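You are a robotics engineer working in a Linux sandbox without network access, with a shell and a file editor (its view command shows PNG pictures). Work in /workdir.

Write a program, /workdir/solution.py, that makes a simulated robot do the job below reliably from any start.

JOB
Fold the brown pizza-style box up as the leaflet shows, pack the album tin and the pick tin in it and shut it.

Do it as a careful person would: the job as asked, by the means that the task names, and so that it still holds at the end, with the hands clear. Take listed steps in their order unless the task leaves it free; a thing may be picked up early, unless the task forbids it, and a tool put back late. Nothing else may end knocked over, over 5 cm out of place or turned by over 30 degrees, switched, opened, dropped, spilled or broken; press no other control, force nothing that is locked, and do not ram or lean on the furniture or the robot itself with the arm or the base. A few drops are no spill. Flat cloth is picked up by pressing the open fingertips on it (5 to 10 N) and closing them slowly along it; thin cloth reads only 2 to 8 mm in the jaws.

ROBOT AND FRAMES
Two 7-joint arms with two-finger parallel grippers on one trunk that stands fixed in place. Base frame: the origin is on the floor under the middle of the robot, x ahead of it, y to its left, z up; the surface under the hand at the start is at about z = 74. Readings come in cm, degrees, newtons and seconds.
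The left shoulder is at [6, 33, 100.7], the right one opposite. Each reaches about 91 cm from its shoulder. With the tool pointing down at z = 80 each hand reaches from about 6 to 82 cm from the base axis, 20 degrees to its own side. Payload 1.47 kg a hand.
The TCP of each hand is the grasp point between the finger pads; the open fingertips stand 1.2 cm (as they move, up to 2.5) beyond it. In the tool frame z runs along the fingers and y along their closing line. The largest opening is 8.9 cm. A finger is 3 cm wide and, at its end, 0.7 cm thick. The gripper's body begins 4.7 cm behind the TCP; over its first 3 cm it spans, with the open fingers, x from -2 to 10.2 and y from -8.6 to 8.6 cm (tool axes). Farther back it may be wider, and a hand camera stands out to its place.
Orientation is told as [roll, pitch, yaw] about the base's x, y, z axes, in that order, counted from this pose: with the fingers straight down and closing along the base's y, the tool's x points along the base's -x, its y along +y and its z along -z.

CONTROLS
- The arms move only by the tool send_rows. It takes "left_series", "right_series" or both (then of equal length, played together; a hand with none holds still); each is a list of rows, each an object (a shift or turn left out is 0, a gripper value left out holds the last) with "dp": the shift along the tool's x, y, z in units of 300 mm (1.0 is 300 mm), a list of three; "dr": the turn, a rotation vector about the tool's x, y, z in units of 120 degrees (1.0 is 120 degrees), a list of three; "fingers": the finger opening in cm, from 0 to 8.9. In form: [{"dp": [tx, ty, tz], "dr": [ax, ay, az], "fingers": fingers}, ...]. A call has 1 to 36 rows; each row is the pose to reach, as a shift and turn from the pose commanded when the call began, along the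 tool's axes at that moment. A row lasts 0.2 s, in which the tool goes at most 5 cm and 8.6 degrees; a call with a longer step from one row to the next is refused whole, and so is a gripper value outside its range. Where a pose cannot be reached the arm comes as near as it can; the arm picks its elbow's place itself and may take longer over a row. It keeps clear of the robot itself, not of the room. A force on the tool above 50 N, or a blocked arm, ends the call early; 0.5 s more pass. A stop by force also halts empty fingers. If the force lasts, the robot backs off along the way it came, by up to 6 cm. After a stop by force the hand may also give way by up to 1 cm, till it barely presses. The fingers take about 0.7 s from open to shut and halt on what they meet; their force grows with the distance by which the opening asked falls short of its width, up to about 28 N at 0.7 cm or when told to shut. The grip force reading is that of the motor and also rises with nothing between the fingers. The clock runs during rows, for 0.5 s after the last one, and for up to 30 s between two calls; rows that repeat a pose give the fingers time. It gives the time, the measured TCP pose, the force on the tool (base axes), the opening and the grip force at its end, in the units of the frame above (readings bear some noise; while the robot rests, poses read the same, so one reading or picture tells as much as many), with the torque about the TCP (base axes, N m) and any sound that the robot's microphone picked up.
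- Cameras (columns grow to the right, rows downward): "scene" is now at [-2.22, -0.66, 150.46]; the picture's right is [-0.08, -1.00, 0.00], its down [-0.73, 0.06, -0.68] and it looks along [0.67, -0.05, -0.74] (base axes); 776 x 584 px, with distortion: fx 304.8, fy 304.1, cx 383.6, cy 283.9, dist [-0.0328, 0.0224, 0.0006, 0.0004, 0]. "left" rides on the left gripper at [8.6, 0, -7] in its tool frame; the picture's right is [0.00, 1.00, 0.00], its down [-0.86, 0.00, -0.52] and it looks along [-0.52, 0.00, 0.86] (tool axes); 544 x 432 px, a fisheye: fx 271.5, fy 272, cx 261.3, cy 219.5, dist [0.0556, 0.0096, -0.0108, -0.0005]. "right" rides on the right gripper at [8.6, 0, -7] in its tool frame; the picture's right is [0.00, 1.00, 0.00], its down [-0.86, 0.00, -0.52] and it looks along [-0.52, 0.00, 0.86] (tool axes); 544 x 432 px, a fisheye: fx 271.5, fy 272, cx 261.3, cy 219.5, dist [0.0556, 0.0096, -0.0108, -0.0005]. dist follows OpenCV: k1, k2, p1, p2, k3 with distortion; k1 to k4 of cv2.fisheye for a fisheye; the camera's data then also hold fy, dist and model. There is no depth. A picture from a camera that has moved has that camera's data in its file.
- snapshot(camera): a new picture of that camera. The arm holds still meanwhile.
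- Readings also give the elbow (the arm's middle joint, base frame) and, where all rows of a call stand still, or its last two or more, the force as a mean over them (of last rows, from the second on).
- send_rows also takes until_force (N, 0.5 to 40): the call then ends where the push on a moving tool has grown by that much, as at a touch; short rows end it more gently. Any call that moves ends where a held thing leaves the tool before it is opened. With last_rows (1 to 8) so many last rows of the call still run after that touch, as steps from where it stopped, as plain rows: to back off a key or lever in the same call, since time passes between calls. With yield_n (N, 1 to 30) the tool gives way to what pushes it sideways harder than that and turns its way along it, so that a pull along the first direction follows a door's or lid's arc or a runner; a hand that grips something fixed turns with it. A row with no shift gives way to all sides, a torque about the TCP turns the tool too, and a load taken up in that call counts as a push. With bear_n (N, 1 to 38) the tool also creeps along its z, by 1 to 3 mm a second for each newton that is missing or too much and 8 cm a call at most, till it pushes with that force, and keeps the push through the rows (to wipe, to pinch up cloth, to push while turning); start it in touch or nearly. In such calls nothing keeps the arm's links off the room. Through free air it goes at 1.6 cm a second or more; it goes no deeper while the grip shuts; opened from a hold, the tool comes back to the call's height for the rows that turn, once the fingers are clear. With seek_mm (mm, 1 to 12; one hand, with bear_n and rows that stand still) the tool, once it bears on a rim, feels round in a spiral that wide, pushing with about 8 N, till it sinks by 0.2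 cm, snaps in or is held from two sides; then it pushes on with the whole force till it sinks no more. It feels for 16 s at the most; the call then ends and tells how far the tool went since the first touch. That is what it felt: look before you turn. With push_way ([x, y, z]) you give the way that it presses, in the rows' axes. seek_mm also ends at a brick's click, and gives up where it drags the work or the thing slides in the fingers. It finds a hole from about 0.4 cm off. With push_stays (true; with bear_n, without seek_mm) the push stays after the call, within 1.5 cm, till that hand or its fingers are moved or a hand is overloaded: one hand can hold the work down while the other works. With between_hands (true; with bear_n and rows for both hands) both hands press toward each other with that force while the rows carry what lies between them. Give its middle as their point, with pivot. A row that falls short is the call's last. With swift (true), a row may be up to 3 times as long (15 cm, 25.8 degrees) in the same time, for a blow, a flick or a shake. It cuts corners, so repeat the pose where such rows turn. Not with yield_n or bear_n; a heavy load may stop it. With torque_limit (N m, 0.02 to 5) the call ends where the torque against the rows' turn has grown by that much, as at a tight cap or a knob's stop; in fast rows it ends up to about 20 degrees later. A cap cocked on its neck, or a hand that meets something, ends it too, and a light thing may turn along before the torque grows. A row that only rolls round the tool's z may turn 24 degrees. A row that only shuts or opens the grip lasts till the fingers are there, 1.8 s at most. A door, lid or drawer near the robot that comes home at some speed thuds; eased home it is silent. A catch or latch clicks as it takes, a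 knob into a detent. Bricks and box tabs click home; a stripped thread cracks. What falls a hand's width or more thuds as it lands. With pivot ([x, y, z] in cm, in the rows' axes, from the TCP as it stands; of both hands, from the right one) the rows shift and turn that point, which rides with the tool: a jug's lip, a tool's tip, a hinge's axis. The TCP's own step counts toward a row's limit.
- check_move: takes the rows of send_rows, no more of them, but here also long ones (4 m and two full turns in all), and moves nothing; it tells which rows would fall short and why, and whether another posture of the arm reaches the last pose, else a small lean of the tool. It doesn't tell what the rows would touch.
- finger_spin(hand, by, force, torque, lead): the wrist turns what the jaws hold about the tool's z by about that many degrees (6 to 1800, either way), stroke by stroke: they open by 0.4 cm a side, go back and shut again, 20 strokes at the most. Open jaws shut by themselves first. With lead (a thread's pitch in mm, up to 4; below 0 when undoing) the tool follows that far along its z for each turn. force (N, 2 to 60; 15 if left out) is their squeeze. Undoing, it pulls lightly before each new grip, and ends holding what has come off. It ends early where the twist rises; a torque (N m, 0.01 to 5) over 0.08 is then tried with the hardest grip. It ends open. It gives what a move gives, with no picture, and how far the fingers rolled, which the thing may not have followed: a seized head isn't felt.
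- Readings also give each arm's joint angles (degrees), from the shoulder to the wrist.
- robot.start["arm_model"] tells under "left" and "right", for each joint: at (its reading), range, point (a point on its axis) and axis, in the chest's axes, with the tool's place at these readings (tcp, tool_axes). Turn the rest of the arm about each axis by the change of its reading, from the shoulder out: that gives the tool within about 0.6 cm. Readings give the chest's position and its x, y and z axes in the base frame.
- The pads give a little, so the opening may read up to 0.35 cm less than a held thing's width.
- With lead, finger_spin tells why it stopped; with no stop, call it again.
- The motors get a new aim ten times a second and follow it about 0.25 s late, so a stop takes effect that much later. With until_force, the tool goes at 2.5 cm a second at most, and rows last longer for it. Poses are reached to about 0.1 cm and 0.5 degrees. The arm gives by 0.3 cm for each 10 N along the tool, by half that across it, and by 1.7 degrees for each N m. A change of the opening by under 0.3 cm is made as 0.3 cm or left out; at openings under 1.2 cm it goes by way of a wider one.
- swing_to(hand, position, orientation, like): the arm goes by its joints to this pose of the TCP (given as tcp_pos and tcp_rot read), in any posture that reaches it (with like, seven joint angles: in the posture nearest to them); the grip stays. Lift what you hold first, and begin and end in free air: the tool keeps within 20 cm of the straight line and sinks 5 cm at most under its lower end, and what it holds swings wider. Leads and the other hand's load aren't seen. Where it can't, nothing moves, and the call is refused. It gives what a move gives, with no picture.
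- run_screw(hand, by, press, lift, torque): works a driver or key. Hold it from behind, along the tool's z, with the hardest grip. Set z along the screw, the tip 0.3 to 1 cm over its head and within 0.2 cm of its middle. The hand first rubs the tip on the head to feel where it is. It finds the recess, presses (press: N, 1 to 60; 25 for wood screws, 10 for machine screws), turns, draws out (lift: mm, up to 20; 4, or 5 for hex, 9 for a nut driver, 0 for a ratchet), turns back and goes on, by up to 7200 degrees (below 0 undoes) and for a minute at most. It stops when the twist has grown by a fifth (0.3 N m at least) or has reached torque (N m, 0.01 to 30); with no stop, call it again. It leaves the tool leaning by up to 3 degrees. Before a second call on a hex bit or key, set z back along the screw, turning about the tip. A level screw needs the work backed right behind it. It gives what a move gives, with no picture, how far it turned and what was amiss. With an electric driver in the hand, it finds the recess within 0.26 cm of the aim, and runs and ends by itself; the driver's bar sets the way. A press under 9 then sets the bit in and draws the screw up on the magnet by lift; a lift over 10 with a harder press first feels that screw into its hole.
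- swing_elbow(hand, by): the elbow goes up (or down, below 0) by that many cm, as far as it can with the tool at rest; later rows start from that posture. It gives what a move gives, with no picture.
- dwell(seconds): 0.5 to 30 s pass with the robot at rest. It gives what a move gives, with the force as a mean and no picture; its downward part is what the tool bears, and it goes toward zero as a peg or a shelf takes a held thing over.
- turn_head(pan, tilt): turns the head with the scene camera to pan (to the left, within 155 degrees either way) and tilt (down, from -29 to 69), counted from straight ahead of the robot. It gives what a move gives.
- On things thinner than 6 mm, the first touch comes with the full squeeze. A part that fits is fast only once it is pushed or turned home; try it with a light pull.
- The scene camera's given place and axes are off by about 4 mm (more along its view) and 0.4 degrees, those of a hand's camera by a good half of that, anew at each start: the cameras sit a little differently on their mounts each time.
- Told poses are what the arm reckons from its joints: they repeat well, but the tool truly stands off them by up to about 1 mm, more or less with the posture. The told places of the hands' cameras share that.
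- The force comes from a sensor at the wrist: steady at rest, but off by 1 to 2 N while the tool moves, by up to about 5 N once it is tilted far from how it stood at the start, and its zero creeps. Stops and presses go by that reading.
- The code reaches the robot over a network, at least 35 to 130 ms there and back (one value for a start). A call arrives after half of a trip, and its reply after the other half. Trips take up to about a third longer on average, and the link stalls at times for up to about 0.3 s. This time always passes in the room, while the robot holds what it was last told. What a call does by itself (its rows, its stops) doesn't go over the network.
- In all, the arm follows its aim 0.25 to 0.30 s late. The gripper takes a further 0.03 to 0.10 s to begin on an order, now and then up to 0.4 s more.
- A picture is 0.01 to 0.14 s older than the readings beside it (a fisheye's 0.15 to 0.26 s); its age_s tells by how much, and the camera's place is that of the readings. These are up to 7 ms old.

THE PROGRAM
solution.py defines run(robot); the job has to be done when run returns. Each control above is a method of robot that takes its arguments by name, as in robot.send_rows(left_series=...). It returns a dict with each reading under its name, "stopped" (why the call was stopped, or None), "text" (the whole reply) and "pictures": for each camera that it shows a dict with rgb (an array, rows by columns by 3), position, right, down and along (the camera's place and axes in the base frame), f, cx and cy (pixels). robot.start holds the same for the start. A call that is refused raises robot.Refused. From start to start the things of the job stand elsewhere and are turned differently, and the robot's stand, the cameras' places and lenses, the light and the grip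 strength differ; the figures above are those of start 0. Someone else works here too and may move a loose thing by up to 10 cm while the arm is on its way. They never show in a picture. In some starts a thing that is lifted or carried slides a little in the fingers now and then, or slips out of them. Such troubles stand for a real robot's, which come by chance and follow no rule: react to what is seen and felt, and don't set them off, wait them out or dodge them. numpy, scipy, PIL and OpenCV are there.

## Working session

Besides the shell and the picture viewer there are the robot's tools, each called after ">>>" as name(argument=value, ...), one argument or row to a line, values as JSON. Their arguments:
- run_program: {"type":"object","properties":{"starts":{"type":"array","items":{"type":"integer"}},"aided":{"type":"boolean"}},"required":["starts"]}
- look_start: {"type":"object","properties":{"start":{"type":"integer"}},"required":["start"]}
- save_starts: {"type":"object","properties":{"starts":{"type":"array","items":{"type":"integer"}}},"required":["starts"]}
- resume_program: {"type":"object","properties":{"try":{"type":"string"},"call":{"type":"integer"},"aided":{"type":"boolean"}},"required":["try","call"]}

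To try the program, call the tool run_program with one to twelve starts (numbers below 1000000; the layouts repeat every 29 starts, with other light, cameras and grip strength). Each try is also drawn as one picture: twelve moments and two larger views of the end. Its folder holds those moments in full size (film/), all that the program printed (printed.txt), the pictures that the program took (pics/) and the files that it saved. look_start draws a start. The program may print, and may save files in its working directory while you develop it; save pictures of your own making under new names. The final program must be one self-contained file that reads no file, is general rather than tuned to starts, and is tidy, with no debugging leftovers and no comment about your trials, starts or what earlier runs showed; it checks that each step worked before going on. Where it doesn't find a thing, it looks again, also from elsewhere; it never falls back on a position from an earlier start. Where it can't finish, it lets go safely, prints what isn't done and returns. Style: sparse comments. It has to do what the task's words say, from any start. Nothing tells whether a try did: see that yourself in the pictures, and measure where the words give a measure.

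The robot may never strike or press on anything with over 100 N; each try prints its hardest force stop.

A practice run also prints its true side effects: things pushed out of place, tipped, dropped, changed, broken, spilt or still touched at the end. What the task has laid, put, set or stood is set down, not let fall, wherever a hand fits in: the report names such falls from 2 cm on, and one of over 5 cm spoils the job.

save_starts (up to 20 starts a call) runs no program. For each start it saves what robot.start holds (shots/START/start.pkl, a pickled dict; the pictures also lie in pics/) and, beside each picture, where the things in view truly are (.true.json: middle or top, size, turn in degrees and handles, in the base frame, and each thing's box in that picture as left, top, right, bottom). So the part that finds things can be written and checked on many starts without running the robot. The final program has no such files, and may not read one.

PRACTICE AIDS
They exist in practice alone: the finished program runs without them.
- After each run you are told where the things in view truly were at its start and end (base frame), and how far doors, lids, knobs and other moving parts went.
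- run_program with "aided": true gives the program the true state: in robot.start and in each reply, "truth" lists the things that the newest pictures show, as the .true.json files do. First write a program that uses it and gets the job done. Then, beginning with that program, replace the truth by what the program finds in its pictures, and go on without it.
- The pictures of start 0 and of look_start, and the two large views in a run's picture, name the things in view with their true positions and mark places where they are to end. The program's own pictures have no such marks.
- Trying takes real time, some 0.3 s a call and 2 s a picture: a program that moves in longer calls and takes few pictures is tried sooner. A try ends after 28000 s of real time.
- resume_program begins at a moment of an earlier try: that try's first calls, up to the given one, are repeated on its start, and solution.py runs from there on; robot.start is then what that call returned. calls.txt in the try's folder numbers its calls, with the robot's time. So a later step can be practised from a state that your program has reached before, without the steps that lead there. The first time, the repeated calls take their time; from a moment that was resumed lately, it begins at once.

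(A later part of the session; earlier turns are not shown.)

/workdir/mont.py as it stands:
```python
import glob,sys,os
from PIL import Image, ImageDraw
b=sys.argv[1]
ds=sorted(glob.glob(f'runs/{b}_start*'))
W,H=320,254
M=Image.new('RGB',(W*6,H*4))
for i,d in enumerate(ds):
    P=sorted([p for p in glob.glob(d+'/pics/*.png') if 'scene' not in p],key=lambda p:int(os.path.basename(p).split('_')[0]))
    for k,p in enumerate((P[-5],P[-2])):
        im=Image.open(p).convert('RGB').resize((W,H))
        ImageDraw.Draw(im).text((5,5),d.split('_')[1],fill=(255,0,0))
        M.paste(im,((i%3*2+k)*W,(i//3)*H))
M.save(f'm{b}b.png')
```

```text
truly, parts that move: brown pizza-style box right front ear turns from 90 (shut) to 0 (open) degrees: -0 at the start, -2.2 to 141.4 on the way, 89.6 at the end; brown pizza-style box inner wall turns from 90 (shut) to 0 (open) degrees: 0 at the start, 0 to 111.4 on the way, 90.9 at the end; brown pizza-style box wall top turns from 90 (shut) to 0 (open) degrees: -0 at the start, -0 to 110.8 on the way, 88.3 at the end; brown pizza-style box front wall turns from 90 (shut) to 0 (open) degrees: -0 at the start, -0 to 90.5 on the way, 89.5 at the end; brown pizza-style box right side turns from 90 (shut) to 0 (open) degrees: 0 at the start, 0 to 135.5 on the way, 91.1 at the end; brown pizza-style box left front ear turns from 90 (shut) to 0 (open) degrees: -0 at the start, -3.7 to 146.3 on the way, 89.6 at the end; brown pizza-style box right lid wing turns from 90 (shut) to 0 (open) degrees: 0 at the start, 0 to 158.9 on the way, 92.8 at the end; brown pizza-style box right back ear turns from 90 (shut) to 0 (open) degrees: 0 at the start, -2.2 to 160.4 on the way, 89.6 at the end
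The box is folded, packed and shut.

start 29014: the program ran to its end; ended at 799 s after 467 calls; force stops 1, the hardest at 50 N; side effects: none; picture: runs/069_start29014/film.png
truly, at the start (base frame, cm): brown pizza-style box middle [60.4, -6.2, 74.1], turned 10.0 degrees; album tin middle [80.7, 13.2, 74.9], turned 0.0 degrees; brown pizza-style box inside top [60.3, -6.0, 74.3], turned 10.0 degrees; pick tin middle [82.7, -7.7, 74.8], turned -82.0 degrees; brown pizza-style box left front ear middle [50.5, -18.3, 74.1], turned to -0.0 degrees (shut 90.0, open 0.0); brown pizza-style box left side middle [48.7, -8.2, 74.1], turned to 0.0 degrees (shut 90.0, open 0.0); brown pizza-style box left lid wing middle [46.3, 12.2, 74.1], turned to 0.0 degrees (shut 90.0, open 0.0); brown pizza-style box lid flap middle [55.4, 22.9, 74.1], turned to -0.0 degrees (shut 90.0, open 0.0); brown pizza-style box lid middle [57.0, 13.6, 74.1], turned to 0.0 degrees (shut 90.0, open 0.0); brown pizza-style box left back ear middle [47.0, 1.9, 74.1], turned to 0.0 degrees (shut 90.0, open 0.0); brown pizza-style box front wall middle [62.1, -16.4, 74.1], turned to -0.0 degrees (shut 90.0, open 0.0); brown pizza-style box wall top middle [62.6, -19.3, 74.1], turned to 0.0 degrees (shut 90.0, open 0.0); brown pizza-style box inner wall middle [63.1, -22.2, 74.1], turned to 0.0 degrees (shut 90.0, open 0.0); brown pizza-style box back wall middle [58.6, 4.0, 74.1], turned to 0.0 degrees (shut 90.0, open 0.0); brown pizza-style box right lid wing middle [67.5, 15.8, 74.1], turned to 0.0 degrees (shut 90.0, open 0.0); brown pizza-style box right front ear middle [73.7, -14.3, 74.1], turned to -0.0 degrees (shut 90.0, open 0.0)
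truly, at the end (base frame, cm): brown pizza-style box middle [50.6, 0.2, 74.1], turned -180.0 degrees; brown pizza-style box wall top middle [50.6, 7.6, 79.5], turned to 89.4 degrees (shut 90.0, open 0.0); brown pizza-style box lid flap middle [50.6, 6.8, 77.3], turned to 87.5 degrees (shut 90.0, open 0.0); brown pizza-style box front wall middle [50.6, 7.9, 76.8], turned to 89.5 degrees (shut 90.0, open 0.0); brown pizza-style box inner wall middle [50.6, 7.2, 76.8], turned to 89.8 degrees (shut 90.0, open 0.0); brown pizza-style box lid middle [50.6, -0.5, 79.5], turned to 92.1 degrees (shut 90.0, open 0.0); brown pizza-style box left front ear middle [56.8, 7.6, 76.8], turned to 89.6 degrees (shut 90.0, open 0.0); brown pizza-style box left lid wing middle [59.2, -0.1, 77.5], turned to 92.5 degrees (shut 90.0, open 0.0); brown pizza-style box right lid wing middle [42.1, -0.2, 77.5], turned to 94.3 degrees (shut 90.0, open 0.0); brown pizza-style box back wall middle [50.6, -7.5, 76.8], turned to 87.6 degrees (shut 90.0, open 0.0); brown pizza-style box left side middle [59.8, 0.2, 76.8], turned to 90.5 degrees (shut 90.0, open 0.0); brown pizza-style box right side middle [41.5, 0.2, 76.8], turned to 91.1 degrees (shut 90.0, open 0.0); brown pizza-style box left back ear middle [56.8, -7.1, 76.8], turned to 89.5 degrees (shut 90.0, open 0.0); mallet stick middle [75.8, 27.6, 75.9], turned -90.0 degrees; mallet stick middle [75.8, 32.5, 75.9], turned -90.0 degrees; stick rest middle [75.8, 30.0, 75.0], turned -90.0 degrees
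truly, parts that move: brown pizza-style box left front ear turns from 90 (shut) to 0 (open) degrees: -0 at the start, -1.8 to 147.4 on the way, 89.6 at the end; brown pizza-style box left side turns from 90 (shut) to 0 (open) degrees: 0 at the start, 0 to 135.2 on the way, 90.5 at the end; brown pizza-style box left lid wing turns from 90 (shut) to 0 (open) degrees: 0 at the start, 0 to 158.8 on the way, 92.5 at the end; brown pizza-style box lid flap turns from 90 (shut) to 0 (open) degrees: -0 at the start, -0 to 109.3 on the way, 87.5 at the end; brown pizza-style box lid turns from 90 (shut) to 0 (open) degrees: 0 at the start, -0.3 to 92.1 on the way, 92.1 at the end; brown pizza-style box left back ear turns from 90 (shut) to 0 (open) degrees: 0 at the start, -1.8 to 163.8 on the way, 89.5 at the end; brown pizza-style box front wall turns from 90 (shut) to 0 (open) degrees: -0 at the start, -0 to 90.5 on the way, 89.5 at the end; brown pizza-style box wall top turns from 90 (shut) to 0 (open) degrees: 0 at the start, 0 to 111.1 on the way, 89.4 at the end
the pick tin was lost on the way; looking again
The box is folded, packed and shut.

start 29015: the program ran to its end; ended at 749 s after 411 calls; force stops 0; side effects: none; picture: runs/069_start29015/film.png
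truly, at the start (base frame, cm): brown pizza-style box middle [56.5, 2.1, 74.1], turned 164.0 degrees; album tin middle [79.7, -16.8, 74.9], turned 64.0 degrees; brown pizza-style box inside top [56.4, 2.0, 74.3], turned 164.0 degrees; pick tin middle [81.9, 11.0, 74.8], turned -177.0 degrees; brown pizza-style box inner wall middle [61.0, 17.8, 74.1], turned to -0.0 degrees (shut 90.0, open 0.0); brown pizza-style box wall top middle [60.2, 14.9, 74.1], turned to -0.0 degrees (shut 90.0, open 0.0); brown pizza-style box right front ear middle [48.0, 15.3, 74.1], turned to -0.0 degrees (shut 90.0, open 0.0); brown pizza-style box front wall middle [59.3, 12.1, 74.1], turned to -0.0 degrees (shut 90.0, open 0.0); brown pizza-style box right side middle [45.1, 5.4, 74.1], turned to 0.0 degrees (shut 90.0, open 0.0); brown pizza-style box left front ear middle [70.7, 8.7, 74.1], turned to -0.0 degrees (shut 90.0, open 0.0); mallet stick middle [75.8, 37.6, 75.9], turned -90.0 degrees; brown pizza-style box right lid wing middle [40.5, -14.5, 74.1], turned to 0.0 degrees (shut 90.0, open 0.0); brown pizza-style box lid flap middle [48.2, -26.2, 74.1], turned to 0.0 degrees (shut 90.0, open 0.0); brown pizza-style box lid middle [50.8, -17.2, 74.1], turned to -0.0 degrees (shut 90.0, open 0.0); mallet stick middle [75.8, 42.5, 75.9], turned -90.0 degrees; stick rest middle [75.8, 40.0, 75.0], turned -90.0 degrees
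truly, at the end (base frame, cm): brown pizza-style box middle [50.4, 0.3, 74.1], turned -180.0 degrees; brown pizza-style box wall top middle [50.4, 7.7, 79.5], turned to 89.6 degrees (shut 90.0, open 0.0); brown pizza-style box lid flap middle [50.4, 6.9, 77.3], turned to 87.4 degrees (shut 90.0, open 0.0); brown pizza-style box front wall middle [50.4, 8.0, 76.8], turned to 89.5 degrees (shut 90.0, open 0.0); brown pizza-style box inner wall middle [50.4, 7.3, 76.8], turned to 89.6 degrees (shut 90.0, open 0.0); brown pizza-style box lid middle [50.4, -0.4, 79.5], turned to 92.3 degrees (shut 90.0, open 0.0); brown pizza-style box left front ear middle [56.6, 7.7, 76.8], turned to 89.6 degrees (shut 90.0, open 0.0); brown pizza-style box right lid wing middle [41.8, -0.1, 77.4], turned to 93.9 degrees (shut 90.0, open 0.0); brown pizza-style box left lid wing middle [59.0, 0.0, 77.4], turned to 91.9 degrees (shut 90.0, open 0.0); brown pizza-style box back wall middle [50.4, -7.4, 76.8], turned to 87.6 degrees (shut 90.0, open 0.0); brown pizza-style box right side middle [41.3, 0.3, 76.8], turned to 91.1 degrees (shut 90.0, open 0.0); brown pizza-style box left side middle [59.5, 0.4, 76.8], turned to 90.3 degrees (shut 90.0, open 0.0); brown pizza-style box left back ear middle [56.6, -7.0, 76.8], turned to 89.5 degrees (shut 90.0, open 0.0); mallet stick middle [75.8, 37.6, 75.9], turned -90.0 degrees; mallet stick middle [75.8, 42.5, 75.9], turned -90.0 degrees; stick rest middle [75.8, 40.0, 75.0], turned -90.0 degrees
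truly, parts that move: brown pizza-style box inner wall turns from 90 (shut) to 0 (open) degrees: -0 at the start, -0 to 108.6 on the way, 89.6 at the end; brown pizza-style box wall top turns from 90 (shut) to 0 (open) degrees: -0 at the start, -0 to 112 on the way, 89.6 at the end; brown pizza-style box right front ear turns from 90 (shut) to 0 (open) degrees: -0 at the start, -4.5 to 140.6 on the way, 89.6 at the end; brown pizza-style box front wall turns from 90 (shut) to 0 (open) degrees: -0 at the start, -0 to 90.5 on the way, 89.5 at the end; brown pizza-style box right side turns from 90 (shut) to 0 (open) degrees: 0 at the start, 0 to 136.8 on the way, 91.1 at the end; brown pizza-style box left front ear turns from 90 (shut) to 0 (open) degrees: -0 at the start, -1 to 148.2 on the way, 89.6 at the end; brown pizza-style box right lid wing turns from 90 (shut) to 0 (open) degrees: 0 at the start, 0 to 160.9 on the way, 93.9 at the end; brown pizza-style box lid flap turns from 90 (shut) to 0 (open) degrees: 0 at the start, 0 to 105.9 on the way, 87.4 at the end
The box is folded, packed and shut.

start 29018: the program ran to its end; ended at 765 s after 430 calls; force stops 0; side effects: none; picture: runs/069_start29018/film.png
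truly, at the start (base frame, cm): brown pizza-style box middle [63.4, -25.7, 74.1], turned 149.0 degrees; album tin middle [71.5, -0.9, 74.9], turned -56.0 degrees; brown pizza-style box inside top [63.3, -25.9, 74.3], turned 149.0 degrees; pick tin middle [82.9, -18.5, 74.8], turned -120.0 degrees; brown pizza-style box right lid wing middle [43.6, -37.6, 74.1], turned to 0.0 degrees (shut 90.0, open 0.0); brown pizza-style box right back ear middle [48.0, -28.3, 74.1], turned to 0.0 degrees (shut 90.0, open 0.0); brown pizza-style box lid middle [52.9, -42.9, 74.1], turned to 0.0 degrees (shut 90.0, open 0.0); brown pizza-style box back wall middle [58.0, -34.6, 74.1], turned to -0.0 degrees (shut 90.0, open 0.0); brown pizza-style box lid flap middle [48.1, -50.9, 74.1], turned to 0.0 degrees (shut 90.0, open 0.0); brown pizza-style box right side middle [53.3, -19.6, 74.1], turned to -0.0 degrees (shut 90.0, open 0.0); brown pizza-style box left lid wing middle [61.9, -48.8, 74.1], turned to 0.0 degrees (shut 90.0, open 0.0); green resonator tube middle [69.8, 35.8, 76.4], turned 90.0 degrees; brown pizza-style box left back ear middle [68.2, -40.6, 74.1], turned to 0.0 degrees (shut 90.0, open 0.0); mallet head middle [64.3, 32.5, 75.1], turned 90.0 degrees; orange-dot bar middle [74.8, 72.5, 74.6], turned -91.0 degrees; blue resonator tube middle [76.3, 35.8, 76.1], turned 90.0 degrees
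truly, at the end (base frame, cm): brown pizza-style box middle [50.9, 0.1, 74.1], turned 180.0 degrees; brown pizza-style box wall top middle [50.9, 7.5, 79.5], turned to 88.5 degrees (shut 90.0, open 0.0); brown pizza-style box lid flap middle [50.9, 6.7, 77.3], turned to 87.5 degrees (shut 90.0, open 0.0); brown pizza-style box front wall middle [50.9, 7.8, 76.8], turned to 89.5 degrees (shut 90.0, open 0.0); brown pizza-style box inner wall middle [50.9, 7.1, 76.9], turned to 90.8 degrees (shut 90.0, open 0.0); brown pizza-style box lid middle [50.9, -0.6, 79.5], turned to 92.1 degrees (shut 90.0, open 0.0); brown pizza-style box left front ear middle [57.1, 7.5, 76.8], turned to 89.6 degrees (shut 90.0, open 0.0); brown pizza-style box right lid wing middle [42.3, -0.2, 77.5], turned to 94.5 degrees (shut 90.0, open 0.0); brown pizza-style box left lid wing middle [59.4, -0.2, 77.5], turned to 93.7 degrees (shut 90.0, open 0.0); brown pizza-style box back wall middle [50.9, -7.6, 76.8], turned to 87.6 degrees (shut 90.0, open 0.0); brown pizza-style box right side middle [41.8, 0.2, 76.8], turned to 91.1 degrees (shut 90.0, open 0.0); brown pizza-style box left side middle [60.0, 0.1, 76.8], turned to 90.4 degrees (shut 90.0, open 0.0); brown pizza-style box left back ear middle [57.0, -7.2, 76.8], turned to 89.5 degrees (shut 90.0, open 0.0); mallet stick middle [75.8, 17.6, 75.9], turned -90.0 degrees; mallet head middle [64.3, 32.5, 75.1], turned 90.0 degrees; mallet stick middle [75.8, 22.4, 75.9], turned -90.0 degrees
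truly, parts that move: brown pizza-style box right lid wing turns from 90 (shut) to 0 (open) degrees: 0 at the start, 0 to 162.2 on the way, 94.5 at the end; brown pizza-style box right back ear turns from 90 (shut) to 0 (open) degrees: 0 at the start, -2.3 to 159.5 on the way, 89.5 at the end; brown pizza-style box lid turns from 90 (shut) to 0 (open) degrees: 0 at the start, -0.1 to 92.1 on the way, 92.1 at the end; brown pizza-style box back wall turns from 90 (shut) to 0 (open) degrees: -0 at the start, -0.1 to 90.5 on the way, 87.6 at the end; brown pizza-style box lid flap turns from 90 (shut) to 0 (open) degrees: 0 at the start, 0 to 106 on the way, 87.5 at the end; brown pizza-style box right side turns from 90 (shut) to 0 (open) degrees: -0 at the start, -0 to 135.6 on the way, 91.1 at the end; brown pizza-style box left lid wing turns from 90 (shut) to 0 (open) degrees: 0 at the start, 0 to 160.9 on the way, 93.7 at the end; brown pizza-style box left back ear turns from 90 (shut) to 0 (open) degrees: 0 at the start, -4.3 to 165.3 on the way, 89.5 at the end
The box is folded, packed and shut.

start 29021: the program ran to its end; ended at 768 s after 426 calls; force stops 0; side effects: none; picture: runs/069_start29021/film.png
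truly, at the start (base frame, cm): brown pizza-style box middle [59.9, -16.5, 74.1], turned 175.0 degrees; album tin middle [73.2, 8.1, 74.9], turned -120.0 degrees; brown pizza-style box inside top [59.9, -16.7, 74.3], turned 175.0 degrees; pick tin middle [80.8, -24.2, 74.8], turned 57.0 degrees; brown pizza-style box right back ear middle [47.3, -25.7, 74.1], turned to 0.0 degrees (shut 90.0, open 0.0); brown pizza-style box right lid wing middle [47.5, -36.0, 74.1], turned to 0.0 degrees (shut 90.0, open 0.0); brown pizza-style box right side middle [48.1, -15.5, 74.1], turned to 0.0 degrees (shut 90.0, open 0.0); brown pizza-style box inner wall middle [61.3, -0.3, 74.1], turned to -0.0 degrees (shut 90.0, open 0.0); brown pizza-style box right front ear middle [49.0, -5.3, 74.1], turned to -0.0 degrees (shut 90.0, open 0.0); brown pizza-style box back wall middle [59.0, -26.8, 74.1], turned to -0.0 degrees (shut 90.0, open 0.0); brown pizza-style box wall top middle [61.0, -3.2, 74.1], turned to -0.0 degrees (shut 90.0, open 0.0); brown pizza-style box lid middle [58.2, -36.6, 74.1], turned to 0.0 degrees (shut 90.0, open 0.0); brown pizza-style box front wall middle [60.8, -6.2, 74.1], turned to -0.0 degrees (shut 90.0, open 0.0); brown pizza-style box lid flap middle [57.4, -45.9, 74.1], turned to 0.0 degrees (shut 90.0, open 0.0); brown pizza-style box left front ear middle [72.5, -7.3, 74.1], turned to -0.0 degrees (shut 90.0, open 0.0); brown pizza-style box left back ear middle [70.8, -27.7, 74.1], turned to 0.0 degrees (shut 90.0, open 0.0)
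truly, at the end (base frame, cm): brown pizza-style box middle [50.3, 0.2, 74.1], turned 180.0 degrees; brown pizza-style box wall top middle [50.3, 7.5, 79.5], turned to 88.9 degrees (shut 90.0, open 0.0); brown pizza-style box front wall middle [50.3, 7.9, 76.8], turned to 89.5 degrees (shut 90.0, open 0.0); brown pizza-style box lid flap middle [50.3, 6.7, 77.1], turned to 86.7 degrees (shut 90.0, open 0.0); brown pizza-style box inner wall middle [50.3, 7.2, 76.9], turned to 90.4 degrees (shut 90.0, open 0.0); brown pizza-style box lid middle [50.3, -0.5, 79.4], turned to 93.0 degrees (shut 90.0, open 0.0); brown pizza-style box left front ear middle [56.5, 7.5, 76.7], turned to 89.6 degrees (shut 90.0, open 0.0); brown pizza-style box right lid wing middle [41.7, -0.2, 77.3], turned to 93.9 degrees (shut 90.0, open 0.0); brown pizza-style box left lid wing middle [58.9, -0.2, 77.3], turned to 93.7 degrees (shut 90.0, open 0.0); brown pizza-style box right side middle [41.2, 0.2, 76.8], turned to 91.1 degrees (shut 90.0, open 0.0); brown pizza-style box back wall middle [50.3, -7.6, 76.8], turned to 87.7 degrees (shut 90.0, open 0.0); brown pizza-style box left side middle [59.4, 0.2, 76.8], turned to 91.0 degrees (shut 90.0, open 0.0); brown pizza-style box left back ear middle [56.5, -7.2, 76.7], turned to 89.6 degrees (shut 90.0, open 0.0); mallet stick middle [75.8, 27.6, 75.9], turned -90.0 degrees; mallet stick middle [75.8, 32.5, 75.9], turned -90.0 degrees; stick rest middle [75.8, 30.0, 75.0], turned -90.0 degrees
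truly, parts that move: brown pizza-style box right back ear turns from 90 (shut) to 0 (open) degrees: 0 at the start, -1.9 to 159.3 on the way, 89.5 at the end; brown pizza-style box right lid wing turns from 90 (shut) to 0 (open) degrees: 0 at the start, 0 to 160.8 on the way, 93.9 at the end; brown pizza-style box right side turns from 90 (shut) to 0 (open) degrees: 0 at the start, 0 to 135.3 on the way, 91.1 at the end; brown pizza-style box inner wall turns from 90 (shut) to 0 (open) degrees: -0 at the start, -0 to 111.3 on the way, 90.4 at the end; brown pizza-style box right front ear turns from 90 (shut) to 0 (open) degrees: -0 at the start, -1.9 to 140.8 on the way, 89.6 at the end; brown pizza-style box back wall turns from 90 (shut) to 0 (open) degrees: -0 at the start, -0.3 to 90.5 on the way, 87.7 at the end; brown pizza-style box wall top turns from 90 (shut) to 0 (open) degrees: -0 at the start, -0 to 110.8 on the way, 88.9 at the end; brown pizza-style box lid turns from 90 (shut) to 0 (open) degrees: 0 at the start, -0.1 to 93 on the way, 93 at the end
The box is folded, packed and shut.
```

```bash
cd /workdir && cmp solution.py final.py && echo same && wc -l solution.py && python3 mont.py 069 && ls -la m069*.png && cat cl.py | head -30
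```

```text
same
1261 solution.py
-rw-r--r-- 1 agent agent 2621361 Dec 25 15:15 m069b.png
import sys
d,a,b=sys.argv[1],int(sys.argv[2]),int(sys.argv[3])
L=[l.split() for l in open(f'runs/{d}/calls.txt')]
t0=0;out=[]
for n,t,_,name in [l[:4] for l in L]:
    t=float(t)
    if a<=int(n)<=b:
        if name=='send_rows': out.append(f'{t-t0:.1f}')
        elif name=='snapshot': out.append(f'S')
        elif name=='dwell': out.append(f'[{n}@{t:.0f}]d{t-t0:.0f}')
        else: out.append(name)
    t0=t
print(d,' '.join(out))
```

View /workdir/m069b.png

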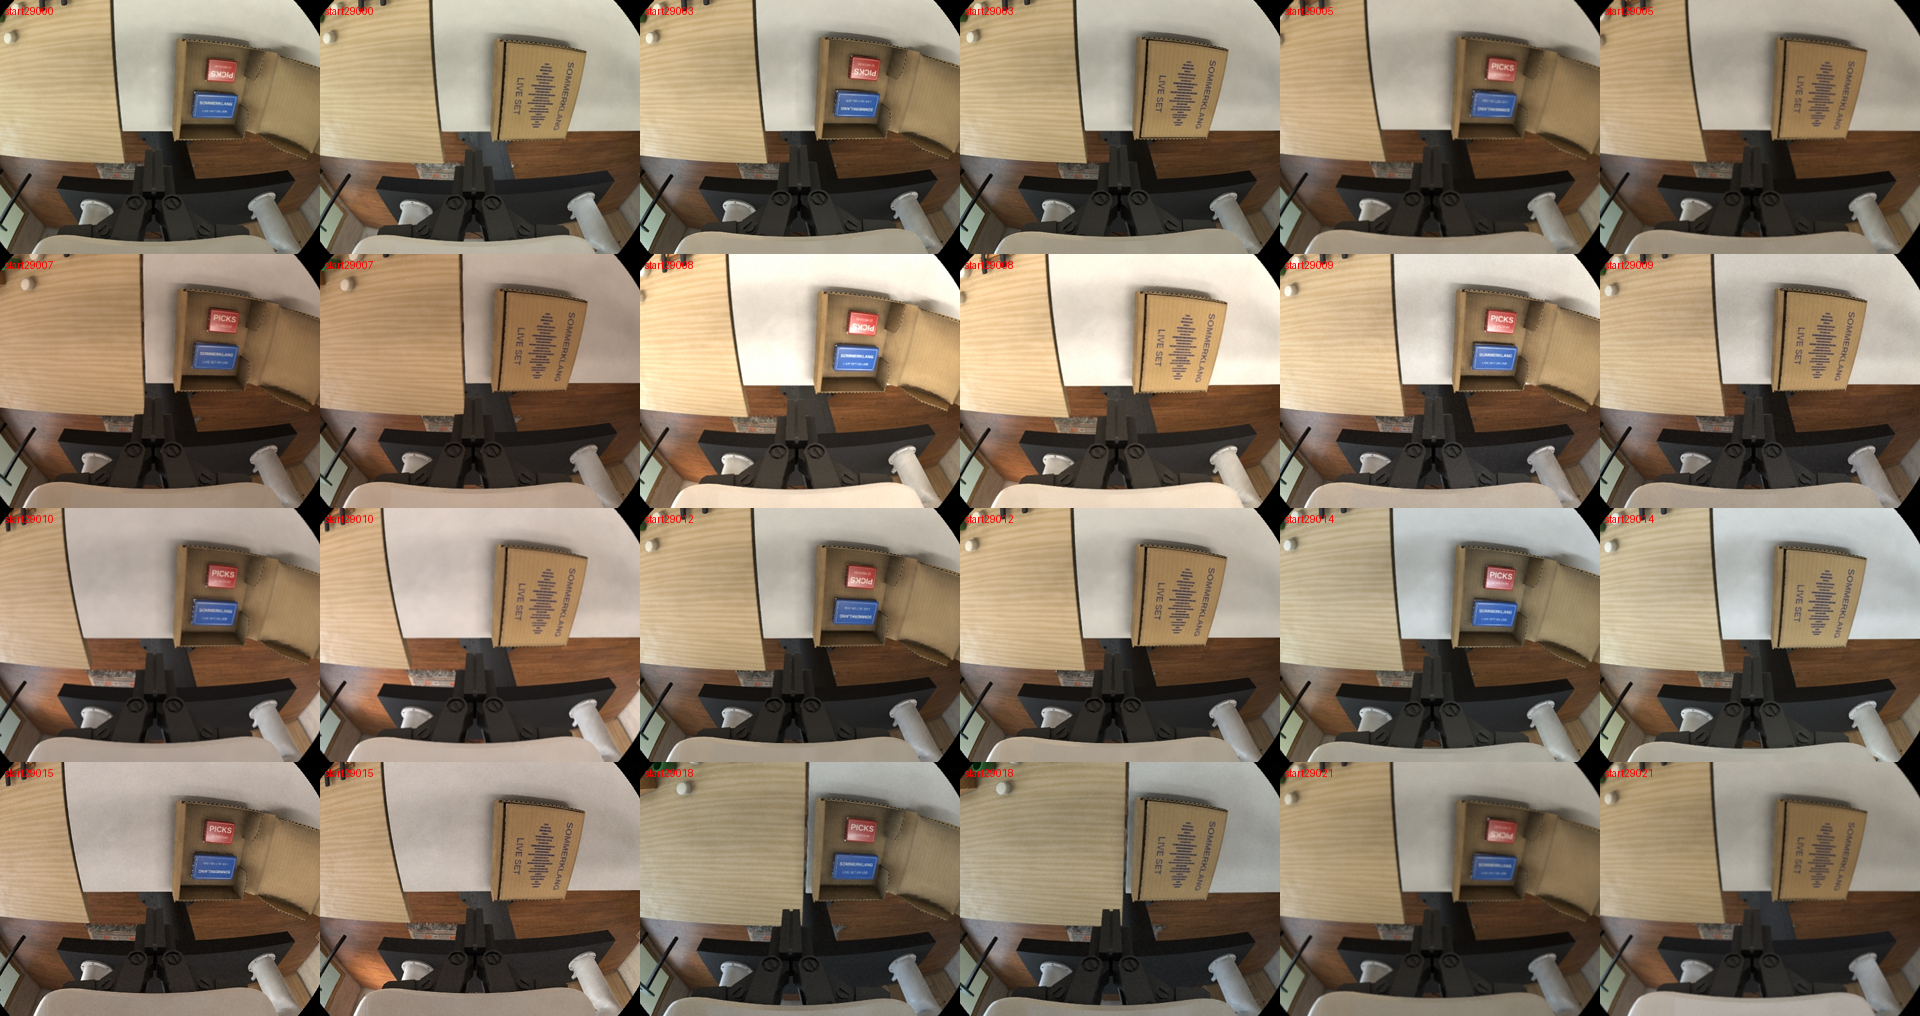

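```bash
cd /workdir && cat mont.py && ls runs | grep '^069' && ls runs/069_start29014 && cat runs/069_start29014/printed.txt && echo ---- && cat runs/069_start29007/printed.txt
```

```text
import glob,sys,os
from PIL import Image, ImageDraw
b=sys.argv[1]
ds=sorted(glob.glob(f'runs/{b}_start*'))
W,H=320,254
M=Image.new('RGB',(W*6,H*4))
for i,d in enumerate(ds):
    P=sorted([p for p in glob.glob(d+'/pics/*.png') if 'scene' not in p],key=lambda p:int(os.path.basename(p).split('_')[0]))
    for k,p in enumerate((P[-5],P[-2])):
        im=Image.open(p).convert('RGB').resize((W,H))
        ImageDraw.Draw(im).text((5,5),d.split('_')[1],fill=(255,0,0))
        M.paste(im,((i%3*2+k)*W,(i//3)*H))
M.save(f'm{b}b.png')
069_start29000
069_start29003
069_start29005
069_start29007
069_start29008
069_start29009
069_start29010
069_start29012
069_start29014
069_start29015
069_start29018
069_start29021
calls.txt
film
film.png
pics
printed.txt
solution.py
the pick tin was lost on the way; looking again
The box is folded, packed and shut.
----
the pick tin slipped out of the fingers; looking again
The box is folded, packed and shut.
```

```bash
cd /workdir && cmp solution.py runs/069_start29014/solution.py && echo "tested file == solution.py"; python3 -m py_compile solution.py && echo compiles; grep -nE "open\(|pickle|imwrite|\.save\(|np\.load|truth|import " solution.py; echo ---; grep -n "#" solution.py | head -80; echo ---; grep -niE "start [0-9]|trial|earlier run|debug" solution.py
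```

```text
tested file == solution.py
compiles
2:from collections import namedtuple
4:import cv2
5:import numpy as np
6:from scipy.spatial.transform import Rotation
---
216:        # A row that is out of reach ends the call for both hands.
304:        pieces = [p for p in pieces if not (p[0][1] > 18.6 and 2.5 < abs(p[0][0]) < 7)]  # the tabs
784:        # The card lags behind the fingers. It is drawn nearer first, away from the things behind it.
---
```

```bash
cd /workdir && for d in runs/067_* runs/068_* runs/069_*; do echo "$(basename $d): $(tr '\n' '|' < $d/printed.txt)"; done
```

```text
067_start317: The box is folded, packed and shut.|
067_start586: The box is folded, packed and shut.|
067_start599: The box is folded, packed and shut.|
068_start871: The box is folded, packed and shut.|
068_start872: The box is folded, packed and shut.|
068_start876: The box is folded, packed and shut.|
068_start889: The box is folded, packed and shut.|
068_start890: The box is folded, packed and shut.|
068_start892: The box is folded, packed and shut.|
068_start893: The box is folded, packed and shut.|
068_start894: The box is folded, packed and shut.|
068_start895: The box is folded, packed and shut.|
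068_start896: The box is folded, packed and shut.|
068_start897: The box is folded, packed and shut.|
068_start898: The box is folded, packed and shut.|
069_start29000: The box is folded, packed and shut.|
069_start29003: The box is folded, packed and shut.|
069_start29005: The box is folded, packed and shut.|
069_start29007: the pick tin slipped out of the fingers; looking again|The box is folded, packed and shut.|
069_start29008: The box is folded, packed and shut.|
069_start29009: The box is folded, packed and shut.|
069_start29010: The box is folded, packed and shut.|
069_start29012: The box is folded, packed and shut.|
069_start29014: the pick tin was lost on the way; looking again|The box is folded, packed and shut.|
069_start29015: The box is folded, packed and shut.|
069_start29018: The box is folded, packed and shut.|
069_start29021: The box is folded, packed and shut.|
```

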